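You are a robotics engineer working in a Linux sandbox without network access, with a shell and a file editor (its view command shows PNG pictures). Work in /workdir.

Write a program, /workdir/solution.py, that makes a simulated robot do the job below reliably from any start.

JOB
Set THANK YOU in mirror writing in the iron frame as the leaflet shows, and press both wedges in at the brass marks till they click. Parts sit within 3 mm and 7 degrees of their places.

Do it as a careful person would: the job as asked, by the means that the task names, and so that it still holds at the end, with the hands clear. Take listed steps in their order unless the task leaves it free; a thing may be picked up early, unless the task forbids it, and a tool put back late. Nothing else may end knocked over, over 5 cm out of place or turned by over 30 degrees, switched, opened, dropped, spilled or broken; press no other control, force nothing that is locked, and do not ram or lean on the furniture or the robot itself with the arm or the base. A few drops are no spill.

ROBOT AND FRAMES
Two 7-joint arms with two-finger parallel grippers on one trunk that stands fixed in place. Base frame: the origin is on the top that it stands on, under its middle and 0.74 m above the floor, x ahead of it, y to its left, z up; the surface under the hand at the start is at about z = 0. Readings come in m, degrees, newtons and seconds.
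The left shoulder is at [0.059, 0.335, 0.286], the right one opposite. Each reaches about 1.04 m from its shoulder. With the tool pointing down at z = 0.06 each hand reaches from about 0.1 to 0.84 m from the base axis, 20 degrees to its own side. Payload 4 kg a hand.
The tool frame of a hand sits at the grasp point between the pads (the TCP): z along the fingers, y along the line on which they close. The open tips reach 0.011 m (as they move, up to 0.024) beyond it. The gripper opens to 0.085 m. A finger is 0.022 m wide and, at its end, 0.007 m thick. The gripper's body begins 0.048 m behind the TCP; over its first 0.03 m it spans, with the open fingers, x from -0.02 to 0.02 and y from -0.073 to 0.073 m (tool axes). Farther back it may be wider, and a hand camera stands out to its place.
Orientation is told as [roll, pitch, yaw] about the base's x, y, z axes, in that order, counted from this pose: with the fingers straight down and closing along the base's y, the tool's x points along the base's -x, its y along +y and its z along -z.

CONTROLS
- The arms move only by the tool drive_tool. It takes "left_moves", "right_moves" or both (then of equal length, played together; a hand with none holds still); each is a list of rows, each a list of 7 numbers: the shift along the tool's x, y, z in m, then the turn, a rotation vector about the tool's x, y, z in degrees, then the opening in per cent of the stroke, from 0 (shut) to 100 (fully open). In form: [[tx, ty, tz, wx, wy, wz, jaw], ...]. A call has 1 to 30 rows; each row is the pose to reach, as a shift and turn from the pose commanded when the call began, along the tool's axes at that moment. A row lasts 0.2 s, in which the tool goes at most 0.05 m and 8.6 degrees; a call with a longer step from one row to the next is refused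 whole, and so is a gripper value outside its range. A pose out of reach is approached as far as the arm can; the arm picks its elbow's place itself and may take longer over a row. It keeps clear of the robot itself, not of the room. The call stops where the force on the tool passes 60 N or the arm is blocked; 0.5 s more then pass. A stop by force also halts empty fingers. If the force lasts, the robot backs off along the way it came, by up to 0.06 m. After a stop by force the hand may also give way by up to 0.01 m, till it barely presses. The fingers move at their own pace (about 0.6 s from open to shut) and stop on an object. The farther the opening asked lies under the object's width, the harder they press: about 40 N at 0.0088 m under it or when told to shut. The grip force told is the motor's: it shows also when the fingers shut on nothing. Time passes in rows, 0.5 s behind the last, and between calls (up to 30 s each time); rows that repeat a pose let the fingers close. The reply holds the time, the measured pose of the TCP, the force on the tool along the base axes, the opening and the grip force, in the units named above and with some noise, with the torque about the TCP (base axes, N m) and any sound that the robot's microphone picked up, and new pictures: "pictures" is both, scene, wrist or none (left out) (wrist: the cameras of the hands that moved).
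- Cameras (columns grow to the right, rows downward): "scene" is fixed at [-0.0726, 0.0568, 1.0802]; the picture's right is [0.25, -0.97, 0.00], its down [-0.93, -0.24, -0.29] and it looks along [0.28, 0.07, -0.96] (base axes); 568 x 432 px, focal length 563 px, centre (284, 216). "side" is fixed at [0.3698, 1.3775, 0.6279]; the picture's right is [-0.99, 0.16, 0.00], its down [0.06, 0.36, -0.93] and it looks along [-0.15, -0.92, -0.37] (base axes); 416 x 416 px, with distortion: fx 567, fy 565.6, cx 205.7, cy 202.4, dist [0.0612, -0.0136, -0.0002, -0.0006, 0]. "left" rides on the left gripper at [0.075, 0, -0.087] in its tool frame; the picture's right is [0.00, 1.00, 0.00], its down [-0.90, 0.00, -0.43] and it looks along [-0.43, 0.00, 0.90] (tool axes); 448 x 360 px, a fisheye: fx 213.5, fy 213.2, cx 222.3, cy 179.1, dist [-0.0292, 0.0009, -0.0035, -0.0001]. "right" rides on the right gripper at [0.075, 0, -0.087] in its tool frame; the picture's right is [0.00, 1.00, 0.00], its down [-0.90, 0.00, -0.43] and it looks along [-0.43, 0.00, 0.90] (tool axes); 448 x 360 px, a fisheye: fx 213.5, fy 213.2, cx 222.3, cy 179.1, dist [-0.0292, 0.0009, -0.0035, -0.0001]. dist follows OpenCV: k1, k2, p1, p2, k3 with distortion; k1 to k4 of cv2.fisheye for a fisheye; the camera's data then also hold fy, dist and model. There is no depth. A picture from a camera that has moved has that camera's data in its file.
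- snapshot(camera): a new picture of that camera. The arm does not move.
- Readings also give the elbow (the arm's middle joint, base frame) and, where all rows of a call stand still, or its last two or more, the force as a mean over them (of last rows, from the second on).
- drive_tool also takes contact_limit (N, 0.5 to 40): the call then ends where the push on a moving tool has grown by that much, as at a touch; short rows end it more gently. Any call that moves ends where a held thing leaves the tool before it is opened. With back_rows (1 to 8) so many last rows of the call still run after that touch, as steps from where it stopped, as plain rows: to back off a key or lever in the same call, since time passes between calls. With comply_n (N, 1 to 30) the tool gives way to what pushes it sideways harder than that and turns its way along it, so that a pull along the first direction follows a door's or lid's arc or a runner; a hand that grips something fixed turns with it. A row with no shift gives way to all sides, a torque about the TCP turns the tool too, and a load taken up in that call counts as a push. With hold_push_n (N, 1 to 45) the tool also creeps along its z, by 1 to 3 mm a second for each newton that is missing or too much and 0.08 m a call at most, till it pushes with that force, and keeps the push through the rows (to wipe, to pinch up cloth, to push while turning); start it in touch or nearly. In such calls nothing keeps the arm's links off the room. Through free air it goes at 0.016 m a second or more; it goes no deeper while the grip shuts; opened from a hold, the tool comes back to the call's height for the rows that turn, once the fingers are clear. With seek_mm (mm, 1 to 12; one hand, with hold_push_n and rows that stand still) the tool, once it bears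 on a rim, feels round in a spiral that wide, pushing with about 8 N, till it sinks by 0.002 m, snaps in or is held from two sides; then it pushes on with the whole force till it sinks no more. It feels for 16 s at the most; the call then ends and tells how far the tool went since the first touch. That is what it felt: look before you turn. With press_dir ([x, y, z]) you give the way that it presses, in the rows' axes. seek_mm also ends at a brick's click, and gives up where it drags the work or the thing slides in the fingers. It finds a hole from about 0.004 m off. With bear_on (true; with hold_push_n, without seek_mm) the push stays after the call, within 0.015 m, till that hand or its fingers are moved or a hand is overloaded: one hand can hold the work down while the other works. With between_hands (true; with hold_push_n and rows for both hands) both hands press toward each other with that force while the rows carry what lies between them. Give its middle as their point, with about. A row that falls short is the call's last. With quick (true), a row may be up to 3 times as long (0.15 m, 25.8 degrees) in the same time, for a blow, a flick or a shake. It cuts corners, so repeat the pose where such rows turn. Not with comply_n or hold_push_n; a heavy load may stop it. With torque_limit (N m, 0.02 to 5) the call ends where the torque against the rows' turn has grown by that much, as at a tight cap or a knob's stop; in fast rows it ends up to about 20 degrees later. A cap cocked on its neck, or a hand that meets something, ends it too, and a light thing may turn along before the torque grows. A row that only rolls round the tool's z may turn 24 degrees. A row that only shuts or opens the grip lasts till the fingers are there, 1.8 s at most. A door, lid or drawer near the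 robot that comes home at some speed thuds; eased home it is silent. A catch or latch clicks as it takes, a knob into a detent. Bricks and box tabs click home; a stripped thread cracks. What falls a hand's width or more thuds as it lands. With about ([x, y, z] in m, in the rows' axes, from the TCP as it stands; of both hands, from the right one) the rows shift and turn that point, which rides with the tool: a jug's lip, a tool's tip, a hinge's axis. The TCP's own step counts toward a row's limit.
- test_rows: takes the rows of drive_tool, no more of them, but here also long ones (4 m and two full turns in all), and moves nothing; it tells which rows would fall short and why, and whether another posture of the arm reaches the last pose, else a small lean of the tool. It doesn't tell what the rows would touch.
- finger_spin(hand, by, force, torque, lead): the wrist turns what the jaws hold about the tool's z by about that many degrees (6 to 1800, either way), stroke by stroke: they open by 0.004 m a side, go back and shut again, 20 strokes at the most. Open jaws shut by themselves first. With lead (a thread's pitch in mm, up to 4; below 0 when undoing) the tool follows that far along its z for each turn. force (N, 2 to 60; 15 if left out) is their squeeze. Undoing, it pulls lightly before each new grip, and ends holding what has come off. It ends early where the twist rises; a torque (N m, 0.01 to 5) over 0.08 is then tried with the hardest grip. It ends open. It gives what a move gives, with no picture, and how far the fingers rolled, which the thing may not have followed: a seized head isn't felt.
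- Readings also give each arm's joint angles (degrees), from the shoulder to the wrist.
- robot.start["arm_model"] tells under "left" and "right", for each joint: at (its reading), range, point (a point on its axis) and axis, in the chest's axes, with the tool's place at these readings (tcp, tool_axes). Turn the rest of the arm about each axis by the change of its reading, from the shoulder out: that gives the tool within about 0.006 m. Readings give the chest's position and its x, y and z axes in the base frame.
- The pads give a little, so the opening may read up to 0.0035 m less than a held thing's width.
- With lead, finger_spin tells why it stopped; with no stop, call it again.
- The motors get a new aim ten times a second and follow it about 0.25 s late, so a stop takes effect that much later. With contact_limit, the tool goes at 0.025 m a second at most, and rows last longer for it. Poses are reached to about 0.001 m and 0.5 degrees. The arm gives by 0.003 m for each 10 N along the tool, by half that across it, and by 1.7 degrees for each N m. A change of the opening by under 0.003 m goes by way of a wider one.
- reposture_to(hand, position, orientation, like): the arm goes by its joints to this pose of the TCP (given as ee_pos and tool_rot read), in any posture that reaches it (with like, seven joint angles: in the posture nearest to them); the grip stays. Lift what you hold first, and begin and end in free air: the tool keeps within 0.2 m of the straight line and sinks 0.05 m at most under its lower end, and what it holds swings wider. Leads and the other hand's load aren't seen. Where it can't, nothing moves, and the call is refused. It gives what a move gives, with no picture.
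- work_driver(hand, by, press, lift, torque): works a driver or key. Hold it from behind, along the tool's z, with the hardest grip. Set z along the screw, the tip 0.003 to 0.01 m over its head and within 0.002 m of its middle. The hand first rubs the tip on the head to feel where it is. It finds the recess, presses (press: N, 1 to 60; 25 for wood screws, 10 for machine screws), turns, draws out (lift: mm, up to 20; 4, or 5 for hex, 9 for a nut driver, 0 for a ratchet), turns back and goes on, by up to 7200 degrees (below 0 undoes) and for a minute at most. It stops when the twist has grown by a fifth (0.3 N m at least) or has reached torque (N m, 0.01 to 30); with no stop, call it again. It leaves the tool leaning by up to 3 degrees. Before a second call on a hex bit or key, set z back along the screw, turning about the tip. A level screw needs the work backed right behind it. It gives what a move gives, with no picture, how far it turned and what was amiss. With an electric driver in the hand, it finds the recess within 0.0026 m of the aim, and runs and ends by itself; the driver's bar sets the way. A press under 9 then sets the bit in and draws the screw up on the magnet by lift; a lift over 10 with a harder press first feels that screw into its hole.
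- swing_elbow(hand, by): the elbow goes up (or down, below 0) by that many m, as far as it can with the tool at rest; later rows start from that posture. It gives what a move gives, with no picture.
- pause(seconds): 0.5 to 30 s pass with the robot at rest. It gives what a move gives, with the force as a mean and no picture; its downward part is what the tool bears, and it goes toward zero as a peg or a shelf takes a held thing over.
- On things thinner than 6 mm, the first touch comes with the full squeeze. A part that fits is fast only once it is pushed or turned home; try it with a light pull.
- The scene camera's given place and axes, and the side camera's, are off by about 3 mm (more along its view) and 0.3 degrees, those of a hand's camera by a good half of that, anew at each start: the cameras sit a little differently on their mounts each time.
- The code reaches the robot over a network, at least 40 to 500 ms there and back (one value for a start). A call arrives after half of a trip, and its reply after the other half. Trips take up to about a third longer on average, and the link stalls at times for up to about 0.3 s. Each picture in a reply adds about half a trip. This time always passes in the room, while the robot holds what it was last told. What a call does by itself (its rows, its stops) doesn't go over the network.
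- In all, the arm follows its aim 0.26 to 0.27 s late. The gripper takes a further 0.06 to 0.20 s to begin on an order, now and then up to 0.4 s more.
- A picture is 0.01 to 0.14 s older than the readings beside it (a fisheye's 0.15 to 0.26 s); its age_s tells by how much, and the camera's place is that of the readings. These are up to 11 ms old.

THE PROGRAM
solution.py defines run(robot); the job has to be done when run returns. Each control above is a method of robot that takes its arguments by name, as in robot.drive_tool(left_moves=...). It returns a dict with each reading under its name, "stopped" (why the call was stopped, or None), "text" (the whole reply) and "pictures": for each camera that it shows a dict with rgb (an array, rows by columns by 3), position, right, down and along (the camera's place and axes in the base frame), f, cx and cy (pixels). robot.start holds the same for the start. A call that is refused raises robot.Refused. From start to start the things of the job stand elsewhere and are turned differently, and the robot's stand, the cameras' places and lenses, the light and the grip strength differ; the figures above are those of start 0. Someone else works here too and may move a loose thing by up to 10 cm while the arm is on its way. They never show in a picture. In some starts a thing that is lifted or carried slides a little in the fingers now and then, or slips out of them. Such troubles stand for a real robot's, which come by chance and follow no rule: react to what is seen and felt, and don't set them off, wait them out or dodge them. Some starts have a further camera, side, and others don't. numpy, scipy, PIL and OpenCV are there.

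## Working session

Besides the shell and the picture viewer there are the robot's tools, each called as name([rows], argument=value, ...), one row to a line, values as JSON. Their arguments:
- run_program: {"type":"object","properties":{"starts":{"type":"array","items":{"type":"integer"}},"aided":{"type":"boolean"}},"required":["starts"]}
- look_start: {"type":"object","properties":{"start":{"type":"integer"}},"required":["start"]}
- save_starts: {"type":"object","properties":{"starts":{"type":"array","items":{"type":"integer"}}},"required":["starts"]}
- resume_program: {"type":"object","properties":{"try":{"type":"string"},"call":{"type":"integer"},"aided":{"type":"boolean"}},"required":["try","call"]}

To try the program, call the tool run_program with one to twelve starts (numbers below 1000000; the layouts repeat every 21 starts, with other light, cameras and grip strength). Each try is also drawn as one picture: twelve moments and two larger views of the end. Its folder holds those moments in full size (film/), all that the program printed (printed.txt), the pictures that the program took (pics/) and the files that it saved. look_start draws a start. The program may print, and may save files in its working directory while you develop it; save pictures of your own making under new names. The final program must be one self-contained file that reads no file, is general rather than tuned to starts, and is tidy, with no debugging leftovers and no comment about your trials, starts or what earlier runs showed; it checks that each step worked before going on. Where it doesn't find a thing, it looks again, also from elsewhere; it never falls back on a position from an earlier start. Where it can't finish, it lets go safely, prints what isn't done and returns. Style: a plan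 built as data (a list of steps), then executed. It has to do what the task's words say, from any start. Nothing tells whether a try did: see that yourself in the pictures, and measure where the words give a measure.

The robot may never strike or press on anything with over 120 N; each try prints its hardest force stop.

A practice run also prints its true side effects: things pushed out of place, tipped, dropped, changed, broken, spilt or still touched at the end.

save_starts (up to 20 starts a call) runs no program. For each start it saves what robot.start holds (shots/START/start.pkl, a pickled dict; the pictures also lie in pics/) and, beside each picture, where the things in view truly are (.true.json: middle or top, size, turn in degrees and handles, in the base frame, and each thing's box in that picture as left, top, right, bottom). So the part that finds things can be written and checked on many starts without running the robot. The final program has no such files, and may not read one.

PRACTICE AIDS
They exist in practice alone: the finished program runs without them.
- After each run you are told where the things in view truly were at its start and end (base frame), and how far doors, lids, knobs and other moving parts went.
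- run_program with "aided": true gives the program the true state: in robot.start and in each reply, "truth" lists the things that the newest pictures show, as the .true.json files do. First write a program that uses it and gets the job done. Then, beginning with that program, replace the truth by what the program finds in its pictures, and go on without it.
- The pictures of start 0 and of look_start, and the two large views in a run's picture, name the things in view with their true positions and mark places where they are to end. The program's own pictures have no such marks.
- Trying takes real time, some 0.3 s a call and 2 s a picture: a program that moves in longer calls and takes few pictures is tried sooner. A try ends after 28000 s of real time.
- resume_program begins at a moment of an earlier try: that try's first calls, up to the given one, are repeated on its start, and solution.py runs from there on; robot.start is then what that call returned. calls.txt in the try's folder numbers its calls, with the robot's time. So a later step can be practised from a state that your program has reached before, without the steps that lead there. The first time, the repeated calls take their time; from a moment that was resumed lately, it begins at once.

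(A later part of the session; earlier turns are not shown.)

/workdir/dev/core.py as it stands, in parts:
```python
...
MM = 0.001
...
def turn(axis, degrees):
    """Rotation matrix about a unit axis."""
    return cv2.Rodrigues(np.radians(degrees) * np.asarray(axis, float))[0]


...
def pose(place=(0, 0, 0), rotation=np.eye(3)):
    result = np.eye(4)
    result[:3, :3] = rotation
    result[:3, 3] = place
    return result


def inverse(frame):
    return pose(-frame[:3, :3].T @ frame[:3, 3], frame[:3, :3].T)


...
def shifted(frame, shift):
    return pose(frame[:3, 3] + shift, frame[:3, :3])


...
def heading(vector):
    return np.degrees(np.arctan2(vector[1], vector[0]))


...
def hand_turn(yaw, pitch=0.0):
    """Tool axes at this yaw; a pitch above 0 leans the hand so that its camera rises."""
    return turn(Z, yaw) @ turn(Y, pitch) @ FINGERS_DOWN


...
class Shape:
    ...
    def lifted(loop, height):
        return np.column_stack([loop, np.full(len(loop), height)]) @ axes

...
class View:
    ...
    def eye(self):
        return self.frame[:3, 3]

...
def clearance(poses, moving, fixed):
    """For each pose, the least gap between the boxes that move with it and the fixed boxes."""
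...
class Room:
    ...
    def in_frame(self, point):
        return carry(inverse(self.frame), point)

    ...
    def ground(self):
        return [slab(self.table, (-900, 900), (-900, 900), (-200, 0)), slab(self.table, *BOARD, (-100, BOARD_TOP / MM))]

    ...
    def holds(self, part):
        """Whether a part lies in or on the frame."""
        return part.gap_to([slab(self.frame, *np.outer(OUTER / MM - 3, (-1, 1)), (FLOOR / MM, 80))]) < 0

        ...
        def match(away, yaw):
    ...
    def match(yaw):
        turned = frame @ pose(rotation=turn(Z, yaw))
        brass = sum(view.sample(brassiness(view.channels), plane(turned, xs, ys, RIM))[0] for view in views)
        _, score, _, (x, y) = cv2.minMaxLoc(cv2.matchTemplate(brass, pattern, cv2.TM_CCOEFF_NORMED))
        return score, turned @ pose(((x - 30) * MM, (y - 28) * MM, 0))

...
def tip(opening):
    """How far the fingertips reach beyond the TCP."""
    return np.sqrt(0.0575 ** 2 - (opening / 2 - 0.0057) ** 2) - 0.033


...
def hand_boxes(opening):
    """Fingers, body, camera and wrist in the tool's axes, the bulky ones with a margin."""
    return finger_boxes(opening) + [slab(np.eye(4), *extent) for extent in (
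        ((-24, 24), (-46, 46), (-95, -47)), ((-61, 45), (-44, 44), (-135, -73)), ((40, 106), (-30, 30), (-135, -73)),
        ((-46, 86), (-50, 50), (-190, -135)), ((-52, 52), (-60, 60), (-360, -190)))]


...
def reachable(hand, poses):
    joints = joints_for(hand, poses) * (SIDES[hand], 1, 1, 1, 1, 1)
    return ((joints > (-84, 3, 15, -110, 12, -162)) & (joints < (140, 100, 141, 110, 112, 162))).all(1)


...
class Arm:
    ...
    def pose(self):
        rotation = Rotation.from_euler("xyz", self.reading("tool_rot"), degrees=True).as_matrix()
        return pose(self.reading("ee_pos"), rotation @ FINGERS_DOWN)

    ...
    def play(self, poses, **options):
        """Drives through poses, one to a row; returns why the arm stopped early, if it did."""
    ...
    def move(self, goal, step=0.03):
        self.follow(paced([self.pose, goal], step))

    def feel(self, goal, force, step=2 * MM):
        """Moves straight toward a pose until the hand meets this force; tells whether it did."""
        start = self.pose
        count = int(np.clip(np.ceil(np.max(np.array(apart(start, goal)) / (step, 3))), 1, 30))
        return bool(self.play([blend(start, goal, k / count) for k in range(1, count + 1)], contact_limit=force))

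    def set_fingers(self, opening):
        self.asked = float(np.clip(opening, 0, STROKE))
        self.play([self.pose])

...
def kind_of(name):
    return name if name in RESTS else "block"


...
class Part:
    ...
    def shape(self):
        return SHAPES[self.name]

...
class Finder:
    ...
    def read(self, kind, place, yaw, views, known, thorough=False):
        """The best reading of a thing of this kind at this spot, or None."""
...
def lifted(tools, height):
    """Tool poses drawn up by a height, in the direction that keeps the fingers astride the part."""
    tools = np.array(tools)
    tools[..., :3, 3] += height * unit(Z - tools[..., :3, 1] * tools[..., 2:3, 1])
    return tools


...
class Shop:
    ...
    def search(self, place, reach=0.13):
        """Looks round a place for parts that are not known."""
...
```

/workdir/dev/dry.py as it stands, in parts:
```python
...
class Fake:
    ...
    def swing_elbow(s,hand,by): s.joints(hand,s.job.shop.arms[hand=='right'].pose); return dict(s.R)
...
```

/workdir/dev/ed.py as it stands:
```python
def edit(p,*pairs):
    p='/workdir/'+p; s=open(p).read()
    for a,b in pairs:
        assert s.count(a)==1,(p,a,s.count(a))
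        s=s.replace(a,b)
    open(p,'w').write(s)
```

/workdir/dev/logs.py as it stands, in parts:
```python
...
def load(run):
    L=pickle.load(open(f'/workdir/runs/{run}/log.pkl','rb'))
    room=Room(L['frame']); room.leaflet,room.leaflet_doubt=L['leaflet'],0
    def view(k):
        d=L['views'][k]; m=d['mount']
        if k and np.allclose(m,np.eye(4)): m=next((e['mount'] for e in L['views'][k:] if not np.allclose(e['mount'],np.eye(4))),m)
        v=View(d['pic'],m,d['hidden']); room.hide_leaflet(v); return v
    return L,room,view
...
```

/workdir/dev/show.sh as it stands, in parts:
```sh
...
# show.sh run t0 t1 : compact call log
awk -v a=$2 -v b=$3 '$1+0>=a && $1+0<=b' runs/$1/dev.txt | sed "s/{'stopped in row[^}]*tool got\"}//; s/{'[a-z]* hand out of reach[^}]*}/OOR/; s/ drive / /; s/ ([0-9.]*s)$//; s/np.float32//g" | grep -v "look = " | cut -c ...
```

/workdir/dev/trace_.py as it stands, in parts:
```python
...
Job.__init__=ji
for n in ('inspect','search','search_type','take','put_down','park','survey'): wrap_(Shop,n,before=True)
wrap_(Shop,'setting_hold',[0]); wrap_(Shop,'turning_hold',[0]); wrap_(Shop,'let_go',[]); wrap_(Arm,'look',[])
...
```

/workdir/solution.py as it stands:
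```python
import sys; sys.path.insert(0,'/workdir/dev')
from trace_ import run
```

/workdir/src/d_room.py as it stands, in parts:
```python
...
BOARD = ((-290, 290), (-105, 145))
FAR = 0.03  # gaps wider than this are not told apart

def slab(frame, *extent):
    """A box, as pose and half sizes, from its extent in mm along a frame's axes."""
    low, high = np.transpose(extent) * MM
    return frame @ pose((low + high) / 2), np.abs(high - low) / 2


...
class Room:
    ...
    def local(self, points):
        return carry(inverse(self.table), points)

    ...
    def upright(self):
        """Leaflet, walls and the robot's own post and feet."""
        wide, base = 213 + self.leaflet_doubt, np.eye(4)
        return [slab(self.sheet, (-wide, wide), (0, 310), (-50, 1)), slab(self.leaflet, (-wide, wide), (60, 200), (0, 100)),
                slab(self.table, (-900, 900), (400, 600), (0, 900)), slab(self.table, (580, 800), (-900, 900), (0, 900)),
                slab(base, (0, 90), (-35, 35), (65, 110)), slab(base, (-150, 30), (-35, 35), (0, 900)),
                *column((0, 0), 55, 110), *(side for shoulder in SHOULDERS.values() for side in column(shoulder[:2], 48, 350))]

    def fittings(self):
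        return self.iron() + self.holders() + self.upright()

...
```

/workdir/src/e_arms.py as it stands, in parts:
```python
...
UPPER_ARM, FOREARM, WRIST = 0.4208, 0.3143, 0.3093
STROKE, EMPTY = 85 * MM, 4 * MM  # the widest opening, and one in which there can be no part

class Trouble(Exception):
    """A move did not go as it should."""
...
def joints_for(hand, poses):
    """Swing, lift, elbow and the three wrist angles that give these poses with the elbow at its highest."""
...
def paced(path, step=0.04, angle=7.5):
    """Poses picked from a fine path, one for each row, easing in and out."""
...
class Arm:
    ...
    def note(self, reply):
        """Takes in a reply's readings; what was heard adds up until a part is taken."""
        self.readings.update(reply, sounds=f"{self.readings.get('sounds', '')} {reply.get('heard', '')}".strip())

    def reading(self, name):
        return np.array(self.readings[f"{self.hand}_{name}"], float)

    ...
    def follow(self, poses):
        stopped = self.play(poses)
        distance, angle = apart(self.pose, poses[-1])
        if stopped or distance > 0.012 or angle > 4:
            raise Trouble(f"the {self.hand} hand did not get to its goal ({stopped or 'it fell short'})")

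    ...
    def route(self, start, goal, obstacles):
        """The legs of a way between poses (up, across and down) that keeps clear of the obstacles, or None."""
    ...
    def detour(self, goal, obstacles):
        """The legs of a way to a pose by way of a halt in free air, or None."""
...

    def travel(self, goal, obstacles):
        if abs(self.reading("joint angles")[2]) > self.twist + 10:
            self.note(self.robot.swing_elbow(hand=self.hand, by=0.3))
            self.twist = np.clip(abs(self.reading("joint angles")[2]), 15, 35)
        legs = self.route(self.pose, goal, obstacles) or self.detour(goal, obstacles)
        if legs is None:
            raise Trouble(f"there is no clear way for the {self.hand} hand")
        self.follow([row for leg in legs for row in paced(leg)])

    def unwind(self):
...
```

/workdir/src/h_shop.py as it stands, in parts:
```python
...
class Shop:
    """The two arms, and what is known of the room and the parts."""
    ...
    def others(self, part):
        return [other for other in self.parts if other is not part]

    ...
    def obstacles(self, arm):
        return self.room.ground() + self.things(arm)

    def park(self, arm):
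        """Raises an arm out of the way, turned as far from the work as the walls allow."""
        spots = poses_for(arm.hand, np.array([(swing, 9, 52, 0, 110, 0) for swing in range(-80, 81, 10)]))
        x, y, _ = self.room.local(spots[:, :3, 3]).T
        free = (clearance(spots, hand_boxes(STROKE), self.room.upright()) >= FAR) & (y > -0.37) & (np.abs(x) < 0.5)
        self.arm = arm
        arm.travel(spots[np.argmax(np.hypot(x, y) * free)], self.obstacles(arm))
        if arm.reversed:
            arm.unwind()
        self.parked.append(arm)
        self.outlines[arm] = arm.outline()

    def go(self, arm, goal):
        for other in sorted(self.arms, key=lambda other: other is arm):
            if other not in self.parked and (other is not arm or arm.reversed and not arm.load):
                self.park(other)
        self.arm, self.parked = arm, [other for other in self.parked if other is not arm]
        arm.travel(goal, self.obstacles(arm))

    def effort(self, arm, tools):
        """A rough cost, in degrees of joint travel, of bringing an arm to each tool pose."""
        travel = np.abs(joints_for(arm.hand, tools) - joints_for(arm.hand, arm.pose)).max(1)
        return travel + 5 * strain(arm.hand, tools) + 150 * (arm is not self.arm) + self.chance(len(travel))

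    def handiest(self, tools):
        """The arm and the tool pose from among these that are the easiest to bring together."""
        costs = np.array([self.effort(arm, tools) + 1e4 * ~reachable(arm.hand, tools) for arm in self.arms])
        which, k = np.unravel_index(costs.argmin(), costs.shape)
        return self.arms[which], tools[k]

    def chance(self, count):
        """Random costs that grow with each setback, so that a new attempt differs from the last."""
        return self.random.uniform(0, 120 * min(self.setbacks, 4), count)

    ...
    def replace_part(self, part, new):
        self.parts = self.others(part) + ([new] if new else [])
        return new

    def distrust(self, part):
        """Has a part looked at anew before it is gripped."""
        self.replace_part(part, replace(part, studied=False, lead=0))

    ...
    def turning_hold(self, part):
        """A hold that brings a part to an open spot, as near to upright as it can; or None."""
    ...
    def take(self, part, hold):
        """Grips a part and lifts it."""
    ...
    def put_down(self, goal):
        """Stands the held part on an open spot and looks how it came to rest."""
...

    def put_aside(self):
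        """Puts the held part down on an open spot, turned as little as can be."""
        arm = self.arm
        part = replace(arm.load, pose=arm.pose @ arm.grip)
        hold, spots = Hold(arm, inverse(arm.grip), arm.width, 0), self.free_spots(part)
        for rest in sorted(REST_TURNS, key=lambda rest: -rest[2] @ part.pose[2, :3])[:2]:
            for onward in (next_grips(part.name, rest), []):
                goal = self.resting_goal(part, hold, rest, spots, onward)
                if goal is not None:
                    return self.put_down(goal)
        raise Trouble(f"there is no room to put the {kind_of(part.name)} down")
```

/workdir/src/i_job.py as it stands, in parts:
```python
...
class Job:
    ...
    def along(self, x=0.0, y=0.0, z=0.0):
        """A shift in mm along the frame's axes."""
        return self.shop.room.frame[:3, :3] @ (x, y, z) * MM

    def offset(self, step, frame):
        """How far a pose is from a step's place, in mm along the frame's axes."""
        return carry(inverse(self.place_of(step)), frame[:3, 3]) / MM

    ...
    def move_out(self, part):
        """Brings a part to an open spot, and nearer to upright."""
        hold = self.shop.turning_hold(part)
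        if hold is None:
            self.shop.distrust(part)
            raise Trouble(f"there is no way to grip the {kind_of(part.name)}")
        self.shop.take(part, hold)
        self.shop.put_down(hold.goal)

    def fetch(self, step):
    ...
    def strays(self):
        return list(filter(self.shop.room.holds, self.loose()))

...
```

```bash
cd /workdir && python - <<'EOF'
import sys; sys.path.insert(0,'dev'); from ed import edit
edit('src/e_arms.py',('''    def travel(self, goal, obstacles):
        if abs(self.reading("joint angles")[2]) > self.twist + 10:
            self.note(self.robot.swing_elbow(hand=self.hand, by=0.3))
            self.twist = np.clip(abs(self.reading("joint angles")[2]), 15, 35)
        legs = self.route(self.pose, goal, obstacles) or self.detour(goal, obstacles)
        if legs is None:
            raise Trouble(f"there is no clear way for the {self.hand} hand")
        self.follow([row for leg in legs for row in paced(leg)])
''','''    def safe_rows(self, rows, room):
        """How many rows can be played before the elbow, which wanders sideways as the joints turn, might reach a wall."""
        joints = np.unwrap(joints_for(self.hand, [self.pose, *rows]), period=360, axis=0)
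        elbows = UPPER_ARM * Rotation.from_euler("ZY", joints[:, :2], degrees=True).apply(Z)
        wander = WANDER * np.abs(np.diff(joints, axis=0)).sum(1).cumsum()
        return int(np.cumprod(room.to_walls(self.reading("elbow") + elbows[1:] - elbows[0]) > ELBOW + wander).sum())

    def travel(self, goal, obstacles, room):
        """Goes to a pose by a clear way, and raises the elbow anew as often as it needs it."""
        legs = self.route(self.pose, goal, obstacles) or self.detour(goal, obstacles)
        if legs is None:
            raise Trouble(f"there is no clear way for the {self.hand} hand")
        rows = [row for leg in legs for row in paced(leg)]
        while rows:
            if abs(self.reading("joint angles")[2]) > self.twist + 10 * (self.safe_rows(rows, room) == len(rows)):
                self.note(self.robot.swing_elbow(hand=self.hand, by=0.3))
                self.twist = np.clip(abs(self.reading("joint angles")[2]), 15, 35)
            count = max(self.safe_rows(rows, room), 3)
            self.follow(rows[:count])
            rows = rows[count:]
'''),('''STROKE, EMPTY =''','''ELBOW, WANDER = 0.09, 0.9 * MM  # the elbow's radius, and the most that it strays for each degree that the joints turn
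STROKE, EMPTY ='''))
edit('src/h_shop.py',('self.obstacles(arm))\n        if arm.reversed','self.obstacles(arm), self.room)\n        if arm.reversed'),('arm.travel(goal, self.obstacles(arm))','arm.travel(goal, self.obstacles(arm), self.room)'))
edit('src/d_room.py',('''FAR = 0.03''','''WALLS = (580, 400)
FAR = 0.03'''),('''slab(self.table, (-900, 900), (400, 600), (0, 900)), slab(self.table, (580, 800), (-900, 900), (0, 900)),''','''slab(self.table, (-900, 900), (WALLS[1], 900), (0, 900)), slab(self.table, (WALLS[0], 900), (-900, 900), (0, 900)),'''),
('''    def fittings(self):''','''    def to_walls(self, points):
        return (np.array(WALLS) * MM - self.local(points)[:, :2]).min(1)

    def fittings(self):'''))
EOF
for r in runs/024_*; do echo "== $r"; cut -c1-140 $r/printed.txt | head -12; done; cat dev/brief.sh
```

```text
== runs/024_start1009
139 K at -44, 30 mm: the block has slipped out of the fingers
601 O at -1, -7 mm: the block has slipped out of the fingers
== runs/024_start1011
217 N at -22, 30 mm: the block has slipped out of the fingers
474 A at 0, 30 mm: the fingers shut to 23 mm on the block
670 H at 23, 30 mm: the block has slipped out of the fingers
1059 Y at 21, -7 mm: the block has moved
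1286 wedge at -28, -37 mm: the wedge has slipped out of the fingers
real 3172 views 134
== runs/024_start1014
175 N at -22, 30 mm: the block looks different from near by
469 bar at 0, 11 mm: the bar has slipped out of the fingers
572 heart at -44, -7 mm: the block has slipped out of the fingers
618 heart at -44, -7 mm: the right hand did not get to its goal (stopped in row 26 (right hand): the arm was blocked (upper arm on something
725 U at -23, -7 mm: the block has slipped out of the fingers
880 O at -1, -7 mm: the fingers shut to 0 mm on the block
888 O at -1, -7 mm: the block is not as it was seen
1190 wedge at -28, -37 mm: the wedge looks different from near by
real 3016 views 143
== runs/024_start1015
526 T at 44, 30 mm: the block has slipped out of the fingers
803 heart at -44, -7 mm: the block has slipped out of the fingers
== runs/024_start1021
260 A at 0, 30 mm: the block has slipped out of the fingers
292 A at 0, 30 mm: the block has slipped out of the fingers
340 A at 0, 30 mm: the block has slipped out of the fingers
458 T at 44, 30 mm: the block has slipped out of the fingers
606 heart at -44, -7 mm: the block has slipped out of the fingers
real 2907 views 130
== runs/024_start1022
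174 K at -44, 30 mm: the block has slipped out of the fingers
391 bar at 0, 11 mm: the bar has slipped out of the fingers
446 bar at 0, 11 mm: there is no way to grip the bar
508 bar at 0, 11 mm: there is no way to grip the bar
529 bar at 0, 11 mm: there is no way to grip the bar
550 bar at 0, 11 mm: there is no way to grip the bar
603 bar at 0, 11 mm: there is no way to grip the bar
663 bar at 0, 11 mm: there is no way to grip the bar
726 bar at 0, 11 mm: there is no way to grip the bar
749 not done: bar at 0, 11 mm
749 not done: heart at -44, -7 mm
749 not done: U at -23, -7 mm
== runs/024_start22
237 H at 23, 30 mm: the H met something on its way down
385 heart at -44, -7 mm: the block has slipped out of the fingers
764 wedge at -28, -37 mm: the wedge has slipped out of the fingers
846 wedge at 28, -37 mm: the wedge has slipped out of the fingers
real 2477 views 109
== runs/024_start31
933 wedge at -28, -37 mm: the wedge has slipped out of the fingers
988 wedge at -28, -37 mm: the wedge has slipped out of the fingers
real 2806 views 108
== runs/024_start33
253 N at -22, 30 mm: the fingers shut to 0 mm on the block
268 N at -22, 30 mm: the block is not as it was seen
708 Y at 21, -7 mm: the block has slipped out of the fingers
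real 2535 views 96
== runs/024_start38
real 2271 views 85
== runs/024_start46
630 U at -23, -7 mm: the left hand did not get to its goal (stopped in row 7 (left hand): the arm was blocked (upper arm on something outsid
646 U at -23, -7 mm: the block has slipped out of the fingers
real 2597 views 110
== runs/024_start50
520 U at -23, -7 mm: the block has slipped out of the fingers
617 U at -23, -7 mm: the left hand did not get to its goal (stopped in row 21 (left hand): the arm was blocked (upper arm on something outsi
731 Y at 21, -7 mm: the block has slipped out of the fingers
1047 wedge at 28, -37 mm: the wedge has slipped out of the fingers
real 2746 views 118
#!/bin/bash
# brief.sh run [t0 t1] : events without calls
grep -v "^ *[0-9.]* *#\|look =\|refit\|lag =\|setting_hold\|turning_hold.*= <\|inspect =\|grip \[0.0, 0.0, 0.0\]\|sink =" runs/$1/dev.txt | awk -v a=${2:-0} -v b=${3:-9999} '$1+0>=a && $1+0<=b' | sed 's/np.float32//g; s/ ([0-9.]*s)$//' | cut -c1-${4:-150}
```

```bash
cd /workdir && for r in 31 22 50; do echo "== $r"; grep -n "slipped" runs/024_start$r/dev.txt | grep wedge | cut -d: -f1 | while read n; do sed -n "$((n-9)),$((n+9))p" runs/024_start$r/dev.txt | grep -v "look =" | sed "s/{'stopped in row[^}]*tool got\"}//; s/ drive / /; s/ ([0-9.]*s)$//; s/ q\[.*//" | cut -c1-170; echo; done; done
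```

```text
== 31
 919.5   refit v71 <wedge [136.2, 87.0, 23.0] yaw-148.6 t0 m0.04 l1.01>
 919.5   read wedge  [13, 14, 15, 16, 71] <wedge [136.2, 87.1, 23.0] yaw-148.4 t0 m0.05 l1.07>
 922.9     #434 r n3 c [137.6, 85.6, 82.3] w21.0 F[0.2, 0.2, -1.2]  
 925.0     #435 r n5 c4 [135.3, 86.8, 57.3] w21.0 F[-0.9, 0.4, -0.3]  
 926.4     #436 r n2 c4 [135.9, 87.3, 52.4] w21.0 F[-0.2, -1.1, -0.4]  
 927.9     #437 r n1 c [136.1, 87.3, 52.3] w8.8 F[0.3, 0.1, -0.7]  
 929.6     #438 r n4 c [135.9, 87.5, 109.0] w8.8 F[-0.1, 0.0, -0.9]  
 933.4     #439 r n22 c [46.2, 18.9, 100.8] w0.0 F[0.3, 0.8, -0.8] stopped in row 14 (right hand): the held thing left the tool; the commanded pose is now the measured on
 933.4 !! wedge at -28, -37 mm: the wedge has slipped out of the fingers
 933.4 > recover
 936.3     #441 r n1 c [46.1, 18.8, 100.7] w8.0 F[-0.1, -0.4, 0.5]  
 936.3 > search [46.1, 18.8, 100.8]
 938.6     #442 r n6 c [65.1, -0.4, 153.7] w84.8 F[-0.7, -0.6, -0.3]  
 940.2   discover = [<wedge [79.7, 43.8, 23.0] yaw83.0 t0 m0.06 l0.02>]
 940.2 > carry_out wedge at -28, -37 mm
 942.8     #445 r n4 c [26.4, -26.7, 119.1] w84.8 F[-0.4, -0.6, 0.2]  

 965.0 > take <wedge [79.6, 43.5, 23.0] yaw82.9 t0 m0.07 l3.19> <right w9 g3 a[0.0, 0.0, -1.0] p[0.0, 0.0, 29.0] ->[-27.9, -36.8, 28.0]>
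 973.9     #454 r n18 c [79.9, 44.6, 106.4] w84.8 F[0.2, -0.4, 0.3]  
 975.7   refit v76 <wedge [79.8, 43.7, 23.0] yaw82.5 t0 m0.05 l3.19>
 979.4     #457 r n3 c [79.8, 41.9, 82.0] w14.5 F[-0.6, 0.3, -0.1]  
 981.6     #458 r n5 c4 [80.2, 44.0, 58.3] w14.5 F[1.0, -0.1, -0.7]  
 983.5     #459 r n3 c4 [79.5, 44.6, 52.7] w14.5 F[-0.4, 0.9, 0.3]  
 985.5     #460 r n1 c [79.5, 44.6, 52.9] w8.8 F[-0.2, -0.2, -0.3]  
 987.5     #461 r n4 c [79.2, 44.8, 108.4] w0.1 F[0.6, -0.4, 0.1]  
 987.5 !! wedge at -28, -37 mm: the wedge has slipped out of the fingers
 987.5 > recover
 991.2     #463 r n1 c [79.1, 44.6, 108.0] w8.3 F[0.1, 0.1, -0.6]  
 991.2 > search [79.1, 44.6, 108.0]
 994.0     #464 r n6 c [65.9, 20.8, 153.9] w84.9 F[-0.4, 0.5, 0.2]  
 995.7   discover = [<wedge [74.0, 38.4, 13.5] yaw97.5 t90 m0.08 l0.16>]
 995.7 > carry_out wedge at -28, -37 mm
 995.7 > inspect <wedge [74.0, 38.4, 13.5] yaw97.5 t90 m0.08 l0.16>
 999.6     #467 r n4 c [62.6, 20.8, 88.8] w84.9 F[0.6, 1.2, 0.1]  

== 22
 755.3     #461 r n11 c [38.0, 88.3, 106.4] w84.9 F[-0.1, 0.8, -0.2]  
 756.3   refit v81 <wedge [39.1, 89.0, 23.0] yaw65.4 t0 m0.06 l1.18>
 756.3   read wedge  [13, 14, 15, 16, 81] <wedge [39.1, 88.8, 23.0] yaw65.4 t0 m0.10 l1.06>
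 758.7     #464 r n3 c [40.1, 87.9, 82.4] w21.8 F[-0.3, 0.1, -0.5]  
 760.3     #465 r n5 c4 [39.0, 90.9, 58.0] w21.8 F[0.4, -0.0, -0.8]  
 761.6     #466 r n3 c4 [39.5, 88.9, 52.0] w21.8 F[-0.4, -0.1, 0.6]  
 762.8     #467 r n1 c [39.6, 88.8, 52.0] w8.9 F[0.8, -1.1, 0.6]  
 764.2     #468 r n4 c [39.3, 90.2, 106.2] w0.3 F[-0.4, 0.2, 0.4]  
 764.2 !! wedge at -28, -37 mm: the wedge has slipped out of the fingers
 764.2 > recover
 766.4     #470 r n1 c [39.3, 90.2, 105.9] w8.1 F[-0.6, -0.5, -0.2]  
 766.4 > search [39.3, 90.2, 105.9]
 768.1     #471 r n5 c [23.3, 37.8, 146.7] w85.4 F[0.2, 0.4, 0.1]  
 769.2   discover = [<wedge [54.8, 84.5, 13.5] yaw-113.9 t90 m0.02 l0.00>]
 769.2 > carry_out wedge at -28, -37 mm
 771.5     #474 r n5 c [-18.9, -31.9, 119.0] w85.4 F[0.1, 0.2, 1.1]  

 825.7 > take <wedge [55.1, 84.4, 13.5] yaw66.4 t90 m0.05 l0.49> <right w28 g3 a[-0.0, -1.0, 0.0] p[-4.0, 20.0, 0.0] ->[135.0, 40.0, 13.5]>
 835.5     #508 r n8 c [53.3, 80.9, 90.2] w85.4 F[0.4, -0.6, -0.2]  
 836.8   refit v89 <wedge [54.8, 84.2, 13.5] yaw66.2 t90 m0.02 l0.49>
 840.0     #511 r n3 c [53.3, 79.3, 62.9] w34.0 F[-0.4, -0.6, -0.7]  
 841.8     #512 r n5 c4 [53.5, 80.9, 38.1] w34.0 F[0.0, 0.0, 0.2]  
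 843.1     #513 r n2 c4 [52.4, 80.9, 33.5] w34.0 F[0.0, 0.1, -0.9]  
 844.3     #514 r n1 c [52.9, 80.9, 33.7] w28.0 F[-0.1, 0.3, 0.8]  
 845.9     #515 r n4 c [54.1, 81.2, 88.9] w0.1 F[1.1, 0.6, 0.7]  
 845.9 !! wedge at 28, -37 mm: the wedge has slipped out of the fingers
 845.9 > recover
 848.7     #517 r n1 c [53.9, 81.3, 88.4] w8.1 F[0.6, 0.9, 0.3]  
 849.9     #518 r n2 c [53.5, 80.5, 100.7] w8.1 F[-0.4, 0.6, 0.3]  
 849.9 > search [53.9, 81.3, 88.4]
 852.1     #519 r n6 c [53.2, 52.4, 153.8] w84.8 F[-0.6, -0.8, -0.5]  
 853.4   discover = [<wedge [54.0, 84.5, 13.5] yaw-114.1 t90 m0.03 l0.17>]
 853.4 > carry_out wedge at 28, -37 mm
 856.8     #522 r n7 c [18.9, -31.4, 117.8] w84.8 F[0.8, -0.1, 0.1]  

== 50
1035.6   refit v96 <wedge [-26.3, 161.5, 4.5] yaw167.9 t90 m0.06 l0.35>
1038.1     #566 l n3 c [-28.6, 150.3, 56.5] w36.5 F[-0.0, 1.1, 0.7]  {'hardest press of base, trunk or arm so far': '66 N', 'stops so far': 1}
1040.0     #567 l n5 c4 [-28.3, 150.1, 30.1] w36.5 F[0.4, -0.7, 0.6]  {'hardest press of base, trunk or arm so far': '66 N', 'stops so far': 1}
1041.4     #568 l n2 c4 [-28.9, 151.0, 27.9] w36.5 F[0.3, -0.4, -1.0]  {'hardest press of base, trunk or arm so far': '66 N', 'stops so far': 1}
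1042.8     #569 l n1 c [-29.0, 150.5, 28.0] w23.9 F[0.8, -0.5, 2.1]  {'hardest press of base, trunk or arm so far': '66 N', 'stops so far': 1}
1044.6     #570 l n4 c [-29.3, 151.4, 81.8] w23.9 F[-0.1, 0.1, -0.6]  {'hardest press of base, trunk or arm so far': '66 N', 'stops so far': 1}
1044.6 > put_down [-135.0, 55.0, 13.5]
1047.2     #571 l n6 c [-134.6, 43.0, 83.6] w0.0 F[0.6, -0.4, 1.0] stopped in row 6 (left hand): the held thing left the tool; the commanded pose is now the measured one 
1047.2 !! wedge at 28, -37 mm: the wedge has slipped out of the fingers
1047.2 > recover
1050.9     #573 l n1 c [-134.3, 43.1, 83.6] w8.0 F[-0.6, 0.5, 0.1]  {'hardest press of base, trunk or arm so far': '66 N', 'stops so far': 1}
1052.4     #574 l n2 c [-133.8, 43.9, 99.7] w8.0 F[-0.7, 0.8, -1.1]  {'hardest press of base, trunk or arm so far': '66 N', 'stops so far': 1}
1052.4 > search [-134.4, 43.2, 83.7]
1055.0     #575 l n8 c [-126.4, 13.8, 154.1] w85.0 F[1.1, 0.9, 0.7]  {'hardest press of base, trunk or arm so far': '66 N', 'stops so far': 1}
1056.6   discover = [<wedge [-49.8, 140.2, 13.5] yaw-2.0 t90 m0.05 l0.63>]
1056.6 > carry_out wedge at 28, -37 mm
1060.0     #578 l n6 c [-2.0, -36.6, 117.3] w85.0 F[0.5, -0.9, -0.3]  {'hardest press of base, trunk or arm so far': '66 N', 'stops so far': 1}
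```

```bash
cd /workdir && bash dev/brief.sh 024_start1022 380 520 170; cat dev/data.py | head -40; sed -n 1,60p src/b_shapes.py
```

```text
 391.2 !! bar at 0, 11 mm: the bar has slipped out of the fingers
 391.2 > recover
 393.7 > search [40.4, 5.8, 94.4]
 397.3   discover = [<bar [-0.8, 4.1, 21.0] yaw179.9 t0 m0.09 l0.35>]
 397.3 > carry_out bar at 0, 11 mm
 397.3 > inspect <bar [-0.8, 4.1, 21.0] yaw179.9 t0 m0.09 l0.35>
 409.6   read bar thorough [41, 42] <bar [-0.3, 3.6, 21.0] yaw-179.9 t0 m0.13 l0.07>
 419.0   read bar thorough [41, 42, 43] <bar [-0.3, 3.8, 21.0] yaw-180.0 t0 m0.12 l0.09>
 430.5   read bar thorough [41, 42, 43, 44] <bar [-0.3, 3.9, 21.0] yaw-180.0 t0 m0.11 l0.13>
 446.0   read bar thorough [41, 42, 43, 44, 45] <bar [-0.4, 3.7, 21.0] yaw-180.0 t0 m0.11 l0.18>
 446.0   turning_hold <bar [-0.4, 3.7, 21.0] yaw-180.0 t0 m0.11 l0.18> = None
 446.0 !! bar at 0, 11 mm: there is no way to grip the bar
 446.0 > recover
 460.7 > carry_out bar at 0, 11 mm
 460.7 > inspect <bar [-0.4, 3.7, 21.0] yaw-180.0 t0 m0.11 l0.00>
 472.2   read bar thorough [46, 47] <bar [-0.4, 4.1, 21.0] yaw-179.9 t0 m0.11 l0.13>
 482.9   read bar thorough [46, 47, 48] <bar [-0.5, 4.2, 21.0] yaw-180.0 t0 m0.11 l0.17>
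 494.3   read bar thorough [46, 47, 48, 49] <bar [-0.5, 4.2, 21.0] yaw-180.0 t0 m0.11 l0.18>
 507.8   read bar thorough [46, 47, 48, 49, 50] <bar [-0.4, 4.2, 21.0] yaw179.9 t0 m0.12 l0.17>
 507.8   turning_hold <bar [-0.4, 4.2, 21.0] yaw179.9 t0 m0.12 l0.17> = None
 507.8 !! bar at 0, 11 mm: there is no way to grip the bar
 507.8 > recover
import pickle,cv2,numpy as np
def load(run):
    out=[]
    for tag,h,L in pickle.load(open(f'/workdir/runs/{run}/log.pkl','rb')):
        for c,p in L['pictures'].items(): out.append(dict(tag=tag,cam=c,pic=p,L=L))
    return out
def sheet(ims,cols,s=1,out='/workdir/view/a.png',labels=None):
    ims=[np.ascontiguousarray(cv2.resize(i,None,fx=s,fy=s,interpolation=cv2.INTER_CUBIC if s>1 else cv2.INTER_AREA)) for i in ims]
    h=max(i.shape[0] for i in ims); w=max(i.shape[1] for i in ims); rows=(len(ims)+cols-1)//cols
    S=np.zeros((rows*h,cols*w,3),np.uint8)
    for k,i in enumerate(ims):
        if i.ndim==2: i=np.dstack([i]*3)
        if labels: cv2.putText(i,str(labels[k]),(2,12),0,.45,(255,255,0),1)
        S[k//cols*h:k//cols*h+i.shape[0],k%cols*w:k%cols*w+i.shape[1]]=i
    cv2.imwrite(out,S[...,::-1])


# ---------------------------------------------------------------- the things of the job

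RELIEF = 2.0 * MM  # how far a letter stands out of its block

# Warmth and greenness of each material over its brightness, and how far the light may shift them.
TINTS = {
    "wood": ((0.47, 0.04), (0.17, 0.04)),
    "ink": ((-0.45, -0.30), (0.20, 0.12)),
    "red": ((0.80, -0.50), (0.20, 0.12)),
    "bar": ((0.55, -0.15), (0.20, 0.05)),
    "brass": ((0.95, 0.20), (0.30, 0.12)),
    "any": ((0.47, 0.0), (0.03, 0.0)),
}


class Shape:
    """A solid as flat faces. A face is (loops of points, outward normal, material, shade);
    faces with the same shade are drawn in one colour."""

    def __init__(self, size, body, relief=(), coloured=True):
        self.half = np.asarray(size) / 2
        self.radius = np.linalg.norm(self.half)
        self.corners = np.array(list(itertools.product((-1, 1), repeat=3))) * self.half
        self.coloured, self.body_faces = coloured, len(body)
        faces = [*body, *relief]
        loops = [np.asarray(loop, float) for face in faces for loop in face[0]]
        spans = iter(np.split(np.arange(sum(map(len, loops))), np.cumsum([len(loop) for loop in loops])))
        self.points = np.vstack(loops)
        self.loops = [[next(spans) for _ in face[0]] for face in faces]
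        self.normals = np.array([face[1] for face in faces])
        self.offsets = np.array([np.dot(face[1], face[0][0][0]) for face in faces])
        materials = {face[3]: face[2] for face in faces}
        self.shades = [list(materials).index(face[3]) + 1 for face in faces]
        self.tints = np.array([TINTS[material] for material in materials.values()])


def prism(loops, low, high, material, shade=None, axes=np.eye(3)):
    """The faces of an outline (anticlockwise, its holes clockwise) drawn out along the third axis."""
    def lifted(loop, height):
        return np.column_stack([loop, np.full(len(loop), height)]) @ axes

    faces = []
    for loop in loops:
        lower, upper = lifted(loop, low), lifted(loop, high)
        for k in range(len(loop)):
            normal = unit(np.cross(lower[k] - lower[k - 1], axes[2]))
            faces.append(([[lower[k - 1], lower[k], upper[k], upper[k - 1]]], normal, material, shade or len(faces)))
    if shade is None:
        faces.append(([lifted(loop, low) for loop in loops], -axes[2], material, "foot"))
    return faces + [([lifted(loop, high) for loop in loops], axes[2], material, (material, "top"))]


def rectangle(width, depth, x=0.0, y=0.0):
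    return np.array([(-1, -1), (1, -1), (1, 1), (-1, 1)]) * (width / 2, depth / 2) + (x, y)


def box(size, material, coloured=True):
    return Shape(size, prism([rectangle(*size[:2])], -size[2] / 2, size[2] / 2, material), coloured=coloured)
```

```bash
cd /workdir && cat > dev/slips.py <<'EOF'
import glob,re
for d in sorted(glob.glob('runs/0[12][0-9]_*')):
    try: lines=open(d+'/dev.txt').read().splitlines()
    except: continue
    t0=None;p0=None;last=None;drop=False;calls=0
    for l in lines:
        m=re.match(r'\s*([\d.]+)\s+#(\d+) (\w+) ([lr]) n(\d+) c(\S*) (\[.*?\]) w([\d.]+)',l)
        if '## DROP' in l: drop=True
        if '> take' in l: t0=None;drop=False;calls=0;name=l.split('<')[1].split()[0]; w=float(re.search(r' w(\d+) g',l)[1])
        if m:
            if t0 is None and m[5]=='1' and last and 'name' in dir() and abs(float(m[8])-w)<3: t0=float(m[1]);p0=m[7]
            elif t0: calls+=1
            last=m
        if '!!' in l and 'slipped' in l and not drop and t0:
            print(d[5:],name,f'dt={float(last[1])-t0:.0f} calls={calls}',p0,last[7],'n'+last[5],'c'+last[6])
EOF
python dev/slips.py
```

```text
017_start30 U dt=2 calls=1 [-52.5, -194.6, 40.5] [-53.6, -194.9, 95.4] n4 c
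017_start30 wedge dt=6 calls=3 [-108.9, 60.8, 52.0] [-67.4, 31.3, 126.8] n16 c
019_start26 heart dt=4 calls=2 [166.8, -107.7, 49.0] [107.3, -57.2, 98.3] n13 c
021_start45 A dt=5 calls=2 [125.4, -23.5, 37.8] [185.8, -26.2, 82.5] n18 c
021_start45 wedge dt=2 calls=1 [149.2, -16.4, 38.8] [148.2, -16.9, 93.0] n4 c
021_start45 wedge dt=2 calls=1 [178.1, 53.2, 52.5] [178.4, 52.6, 108.4] n4 c
022_start31 K dt=6 calls=2 [143.7, -45.9, 37.2] [173.8, -35.1, 85.9] n28 c
022_start33 K dt=4 calls=2 [-128.8, -46.6, 46.3] [-40.8, 31.3, 89.5] n6 c
022_start39 U dt=1 calls=1 [-205.6, -3.9, 35.9] [-205.8, -5.6, 90.3] n4 c
022_start44 Y dt=6 calls=3 [137.5, -66.5, 49.7] [24.0, -7.1, 92.1] n9 c
022_start46 T dt=4 calls=2 [-70.4, -126.0, 29.8] [-166.1, 1.9, 84.4] n8 c
024_start1021 A dt=2 calls=1 [113.1, -27.0, 46.3] [114.9, -27.2, 102.7] n4 c
024_start1021 A dt=9 calls=3 [34.3, 41.4, 54.7] [276.6, 20.0, 64.8] n2 c
024_start22 heart dt=5 calls=2 [193.0, 133.4, 49.7] [56.0, 51.1, 98.5] n24 c
024_start22 wedge dt=1 calls=1 [39.6, 88.8, 52.0] [39.3, 90.2, 106.2] n4 c
024_start22 wedge dt=2 calls=1 [52.9, 80.9, 33.7] [54.1, 81.2, 88.9] n4 c
024_start31 wedge dt=6 calls=2 [136.1, 87.3, 52.3] [46.2, 18.9, 100.8] n22 c
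024_start31 wedge dt=2 calls=1 [79.5, 44.6, 52.9] [79.2, 44.8, 108.4] n4 c
024_start33 Y dt=4 calls=2 [170.9, -99.3, 49.4] [119.1, -65.7, 100.1] n15 c
024_start46 U dt=1 calls=1 [-159.0, -45.5, 38.4] [-158.8, -46.3, 93.4] n4 c
024_start50 U dt=2 calls=1 [-226.8, -106.6, 38.3] [-227.5, -107.4, 93.1] n4 c
024_start50 Y dt=4 calls=2 [166.5, -102.0, 49.2] [24.5, -4.1, 93.2] n7 c
024_start50 wedge dt=4 calls=2 [-29.0, 150.5, 28.0] [-134.6, 43.0, 83.6] n6 c
```

```bash
cd /workdir && ls runs/024_start1022/state_5*; cat dev/cfg.json | cut -c1-300; grep -n "def hand_turn" -A4 src/a_geometry.py; grep -n "def holds" -A5 src/d_room.py; grep -n "^class Part" -A50 src/f_parts.py; sed -n 95,107p src/b_shapes.py
```

```text
runs/024_start1022/state_5_181.pkl
runs/024_start1022/state_5_201.pkl
runs/024_start1022/state_5_217.pkl
runs/024_start1022/state_5_234.pkl
runs/024_start1022/state_5_241.pkl
runs/024_start1022/state_5_248.pkl
runs/024_start1022/state_5_264.pkl
runs/024_start1022/state_5_281.pkl
{"troubles": 14, "cap": 2100, "drops": {"0.5367,0.4294": 1009, "0.5426,0.3577": 1011, "0.4961,0.4450": 1014, "0.4533,0.4370": 1015, "0.5367,0.4585": 1021, "0.4580,0.3743": 1022}}
83:def hand_turn(yaw, pitch=0.0):
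84-    """Tool axes at this yaw; a pitch above 0 leans the hand so that its camera rises."""
85-    return turn(Z, yaw) @ turn(Y, pitch) @ FINGERS_DOWN
126:    def holds(self, part):
127-        """Whether a part lies in or on the frame."""
128-        return part.gap_to([slab(self.frame, *np.outer(OUTER / MM - 3, (-1, 1)), (FLOOR / MM, 80))]) < 0
129-
130-    def perches(self, point):
131-        """Heights at which a thing at this point may also lie, on the rim or on the type."""
34:class Part:
35-    name: str
36-    pose: np.ndarray
37-    misfit: float = 0.0  # the share of its colour in the pictures that its shape leaves unexplained
38-    flat: bool = True  # it rests on one face
39-    lead: float = 0.0  # how much worse the next best reading of the pictures is
40-    views: list = field(default_factory=list)
41-    studied: bool = False  # it has been looked at closely from several sides
42-
43-    @property
44-    def shape(self):
45-        return SHAPES[self.name]
46-
47-    @property
48-    def place(self):
49-        return self.pose[:3, 3]
50-
51-    @property
52-    def box(self):
53-        return self.pose, self.shape.half
54-
55-    def gap_to(self, boxes):
56-        return clearance(self.pose, [(np.eye(4), self.shape.half)], boxes)[0]
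57-
58-    @property
59-    def tilt(self):
60-        return min(angle_between(self.pose[:3, :3] @ same[:, 2], Z) for same in symmetries(self.name))
61-
62-    @property
63-    def upright(self):
64-        return self.flat and self.tilt < 3
65-
66-    @property
67-    def plain(self):
68-        """Whether it clearly stands upright."""
69-        return self.upright and self.misfit < 0.28 and self.lead > {"block": 0.25, "bar": 0.15, "wedge": 1}[kind_of(self.name)]
70-
71-
72-def fit_of(part):
73-    return part.misfit
74-
75-
76-def differ(a, b):
77-    """Whether two readings of a thing would have it handled differently."""
78-    if kind_of(a.name) == "block" and a.tilt > 45:
79-        return angle_between(a.pose[:3, 2], b.pose[:3, 2]) > 30
80-    return a.name != b.name or turn_off(a.name, a.pose, b.pose) > 30
81-
82-
83-def resting(shape, frame, level):
84-    """The nearest pose in which a shape lies flat at this height."""
    loops = [(np.array(loop[::-1]) / 100 - 0.5) * (3.6 - width, 21.6) * MM for loop in outline]
    paint = "red" if name == "heart" else "ink"
    return Shape(size, prism([rectangle(*size[:2])], -size[2] / 2, shoulder, "wood"),
                 prism(loops, shoulder, size[2] / 2, paint, shade="flank"))


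def wedge():
    """A brass wedge: x along it, its thin foot down."""
    profile = np.array([(-2.2, -14), (2.2, -14), (4.5, -6), (4.5, 14), (-4.5, 14), (-4.5, -6)]) * MM
    return Shape(np.array([24, 9, 28]) * MM, prism([profile], -12 * MM, 12 * MM, "brass", axes=np.array([Y, Z, X])))


SHAPES = {**{name: block(name) for name in SIGNS}, "bar": box(np.array([109, 12, 14]) * MM, "bar"), "wedge": wedge()}
```

```bash
cd /workdir && python - <<'EOF'
import sys; sys.path.insert(0,'dev'); from ed import edit
edit('src/h_shop.py',('''    def handiest(self, tools):
        """The arm and the tool pose from among these that are the easiest to bring together."""
        costs = np.array([self.effort(arm, tools) + 1e4 * ~reachable(arm.hand, tools) for arm in self.arms])
''','''    def handiest(self, tools, costs=0):
        """The arm and the tool pose from among these that are the easiest to bring together."""
        costs = np.array([costs + self.effort(arm, tools) + 1e4 * ~reachable(arm.hand, tools) for arm in self.arms])
'''),('''    def put_aside(self):''','''    def free_run(self, part):
        """The longest level shift, of up to 50 mm, that a part can make where it lies."""
        things = self.room.ground() + self.room.fittings() + [other.box for other in self.others(part)]
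        ways = np.array([turn(Z, angle) @ self.room.frame[:3, 0] * 2 * MM for angle in range(0, 360, 45)])
        slim = [(np.eye(4), part.shape.half - 1.5 * MM)]
        runs = np.array([np.cumprod(clearance([shifted(part.pose, k * way) for k in range(25)], slim, things) > 0).sum()
                         for way in ways])
        return (ways * runs[:, None])[np.argmax(runs + self.chance(len(runs)) / 60)]

    def drag(self, part, shift):
        """Drags a part that cannot be gripped, with the shut fingertips on its top, and looks where it has got to."""
        top = part.place + np.abs(part.pose[2, :3]) @ part.shape.half * Z
        points = np.array([top, *(top + turn(Z, angle) @ X * off * MM for off in (4, 8) for angle in range(0, 360, 45))])
        tools = np.array([pose(point + tip(0) * Z, hand_turn(yaw)) for point in points for yaw in range(0, 360, 15)])
        things = self.room.fittings() + [other.box for other in self.others(part)]
        room = np.min([clearance(pose(share * shift) @ tools, hand_boxes(0), things) for share in (0, 0.5, 1)], axis=0)
        if room.max() > 0:
            arm, tool = self.handiest(tools, 1e5 * (room <= 0) - 1e5 * np.minimum(room, 2 * MM)
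                                      + 4e4 * np.linalg.norm(tools[:, :2, 3] - top[:2], axis=1))
            arm.set_fingers(0)
            self.go(arm, shifted(tool, 25 * MM * Z))
            if arm.feel(shifted(tool, 3 * MM * Z), 3, step=3 * MM) or arm.feel(shifted(tool, -8 * MM * Z), 3, step=MM):
                arm.play(paced([arm.pose, shifted(arm.pose, shift)], step=1.5 * MM), hold_push_n=3)
            arm.move(lifted(arm.pose, 50 * MM))
        self.replace_part(part, None)
        self.search(part.place + shift)

    def put_aside(self):'''))
edit('src/i_job.py',('''        hold = self.shop.turning_hold(part)
        if hold is None:
            self.shop.distrust(part)
            raise Trouble(f"there is no way to grip the {kind_of(part.name)}")
        self.shop.take(part, hold)
        self.shop.put_down(hold.goal)
''','''        shop, step = self.shop, self.plan[len(self.done)]
        hold = shop.turning_hold(part)
        if hold is None:
            if not part.studied:
                shop.distrust(part)
            elif part.name == step.name == "bar" and part.upright and shop.room.holds(part):
                shop.drag(part, self.along(y=1 - self.offset(step, part.pose)[1]))
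            else:
                shop.drag(part, shop.free_run(part) / 2)
            raise Trouble(f"there was no way to grip the {kind_of(part.name)}")
        shop.take(part, hold)
        shop.put_down(hold.goal)
'''))
edit('dev/trace_.py',("for n in ('inspect',","for n in ('drag','inspect',"))
import json; c=json.load(open('dev/cfg.json')); c['state']='/workdir/runs/024_start1022/state_5_201.pkl'; c['until']=7; c['drops']={}; json.dump(c,open('dev/cfg.json','w'))
EOF
python dev/build.py; grep -n "#20[0-3] \|#19[5-9] " runs/024_start1022/dev.txt | cut -c1-120; sed -n 198,203p runs/024_start1022/calls.txt; cat > dev/t_drag.py <<'EOF'
import sys,pickle,time; sys.path.insert(0,'/workdir/dev'); from core import *
job=pickle.load(open('runs/024_start1022/state_5_217.pkl','rb')); s=job.shop
p=job.strays()[0]; print(p.name,job.offset(job.plan[5],p.pose)); t=time.time(); print(s.room.frame[:3,:3].T@s.free_run(p),time.time()-t)
class Stop(Exception): pass
def h(tools,costs=0):
    arm,tool=Shop.handiest(s,tools,costs); print(arm.hand,s.room.in_frame(tool[:3,3])*1e3,heading((inverse(s.room.frame)@tool)[:,0]),(costs<5e4).sum(),time.time()-t); raise Stop
s.handiest=h
for sh in (job.along(y=1-job.offset(job.plan[5],p.pose)[1]),s.free_run(p)/2):
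    try: s.drag(p,sh)
    except Stop: pass
EOF
python dev/t_drag.py
```

```text
2208 lines
229: 390.1     #195 drive l n1 c [40.4, 5.8, 94.4] w0.0 F[0.1, 0.4, 0.3]   q[58,53,4,63,-4,70,-9]
230: 391.2     #196 drive l n1 c [40.4, 5.8, 94.4] w0.0 F[0.8, -0.4, -0.3]   q[58,53,4,63,-4,70,-9]
233: 393.7     #198 drive l n1 c [40.4, 5.8, 94.4] w8.1 F[-0.7, 0.4, 0.1]   q[58,53,4,63,-4,70,-9]
235: 396.0     #199 drive l n7 c [15.9, -7.5, 153.7] w85.2 F[0.4, 0.3, 0.2]   q[68,40,14,79,-6,58,-40]
240: 400.9     #202 drive l n5 c [-15.5, -9.5, 99.4] w85.2 F[0.4, 0.6, 1.0]   q[61,46,10,78,-17,64,-44]
198 393.7 s drive_tool
199 396.0 s drive_tool
200 397.3 s pause
201 397.6 s snapshot
202 400.9 s drive_tool
203 402.2 s pause
bar [-0.71062336 -7.69959986  0.        ]
[-5.59560014e-18 -4.20000000e-02  0.00000000e+00] 0.014188289642333984Traceback (most recent call last):
  File "/workdir/dev/t_drag.py", line 9, in <module>
    try: s.drag(p,sh)
         ~~~~~~^^^^^^
  File "/workdir/dev/core.py", line 1815, in drag
    self.search(part.place + shift)
    ~~~~~~~~~~~^^^^^^^^^^^^^^^^^^^^
  File "/workdir/dev/core.py", line 1557, in search
    views = [self.look()] if self.aim(place * (1, 1, 0), 0.25, (5, 15, 25)) else []
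                             ~~~~~~~~^^^^^^^^^^^^^^^^^^^^^^^^^^^^^^^^^^^^^^
  File "/workdir/dev/core.py", line 1481, in aim
    self.go(arm, tool)
    ~~~~~~~^^^^^^^^^^^
  File "/workdir/dev/core.py", line 1436, in go
    arm.travel(goal, self.obstacles(arm), self.room)
    ~~~~~~~~~~^^^^^^^^^^^^^^^^^^^^^^^^^^^^^^^^^^^^^^
  File "/workdir/dev/core.py", line 913, in travel
    self.follow(rows[:count])
    ~~~~~~~~~~~^^^^^^^^^^^^^^
  File "/workdir/dev/core.py", line 831, in follow
    stopped = self.play(poses)
  File "/workdir/dev/core.py", line 822, in play
    self.note(self.robot.drive_tool(**{f"{self.hand}_moves": rows}, **options))
              ^^^^^^^^^^^^^^^^^^^^^
AttributeError: 'NoneType' object has no attribute 'drive_tool'
```

```bash
cd /workdir && sed -i 's/for off in (4, 8) for angle/for off in (4, 8, 11) for angle/' src/h_shop.py && python dev/build.py && python dev/t_drag.py 2>&1 | tail -5; python - <<'EOF'
import sys,pickle,time; sys.path.insert(0,'/workdir/dev'); from core import *
job=pickle.load(open('runs/024_start1022/state_5_217.pkl','rb')); s=job.shop
for st,p in zip(job.plan,job.done): print(job.offset(st,p.pose).round(1))
EOF
```

```text
2208 lines
bar [-0.71062336 -7.69959986  0.        ]
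[-5.59560014e-18 -4.20000000e-02  0.00000000e+00] 0.015614032745361328
left [-0.70327069 -7.49959741 52.21678076] -74.96170206057478 20 0.7479901313781738
left [ 2.11969372  0.67386424 52.21678076] -104.96170206057478 230 1.1830759048461914
[ 2.9 -0.4  0. ]
[-0.  -1.9  0. ]
[ 0.6 -0.   0. ]
[ 0.2 -0.1  0. ]
[0.  0.1 0. ]
```

resume_program(try="024_start1022", call=201, aided=true)

```text
start 1022: the program crashed; ended at 398 s after 0 calls; force stops 0; side effects: none; picture: runs/025_start1022/film.png
truly, at the start (base frame, m): letter t block middle [0.328, 0.061, 0.021], turned -46.0 degrees; letter h block middle [0.265, -0.083, 0.021], turned -152.0 degrees; letter a block middle [0.495, -0.088, 0.021], turned -144.0 degrees; letter n block middle [0.6, -0.367, 0.012], turned 27.0 degrees; letter k block middle [0.252, 0.116, 0.021], turned -19.0 degrees; spacing bar middle [0.19, -0.309, 0.007], turned -155.0 degrees; heart block middle [0.322, -0.279, 0.012], turned 42.0 degrees; letter y block middle [0.461, -0.422, 0.016], turned 160.0 degrees; letter o block middle [0.267, 0.064, 0.021], turned -105.0 degrees; letter u block middle [0.175, 0.086, 0.021], turned 106.0 degrees; heart block middle [0.563, -0.303, 0.021], turned 131.0 degrees; spacing bar middle [0.606, -0.244, 0.016], turned 156.0 degrees; brass wedge middle [0.31, -0.003, 0.023], turned 157.0 degrees; brass wedge middle [0.416, -0.064, 0.023], turned 7.0 degrees; type setting leaflet middle [0.555, 0.043, 0.133], turned -46.0 degrees; type board middle [0.36, -0.122, 0.009], turned -45.0 degrees
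truly, at the end (base frame, m): letter t block middle [0.398, -0.147, 0.026], turned -45.0 degrees; letter h block middle [0.383, -0.132, 0.026], turned 135.0 degrees; letter a block middle [0.367, -0.116, 0.026], turned -45.0 degrees; letter n block middle [0.35, -0.101, 0.026], turned 135.0 degrees; letter k block middle [0.335, -0.084, 0.026], turned -45.0 degrees; spacing bar middle [0.348, -0.133, 0.021], turned 135.0 degrees; heart block middle [0.322, -0.279, 0.012], turned 42.0 degrees; letter y block middle [0.46, -0.422, 0.016], turned 160.0 degrees; letter o block middle [0.267, 0.064, 0.021], turned -105.0 degrees; letter u block middle [0.175, 0.086, 0.021], turned 106.0 degrees; heart block middle [0.563, -0.302, 0.021], turned 131.0 degrees; spacing bar middle [0.606, -0.244, 0.016], turned 156.0 degrees; brass wedge middle [0.31, -0.003, 0.023], turned 157.0 degrees; brass wedge middle [0.416, -0.064, 0.023], turned 7.0 degrees; iron type frame middle [0.346, -0.136, 0.017], turned -45.0 degrees; type board middle [0.36, -0.122, 0.009], turned -45.0 degrees
gs, hand) for hand in HANDS]
                 ~~~^^^^^^^^^^^^^^^^^^^^^^^^^^^^
  File "/workdir/dev/core.py", line 772, in __init__
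    self.lens = carry(inverse(self.pose), readings["pictures"][hand]["position"])
                                          ~~~~~~~~~~~~~~~~~~~~^^^^^^
KeyError: 'right'

Traceback (most recent call last):
  File "/workdir/dev/trace_.py", line 140, in run
    s=JOB[0].shop
      ^^^^^^^^^^^
AttributeError: 'Job' object has no attribute 'shop'
```

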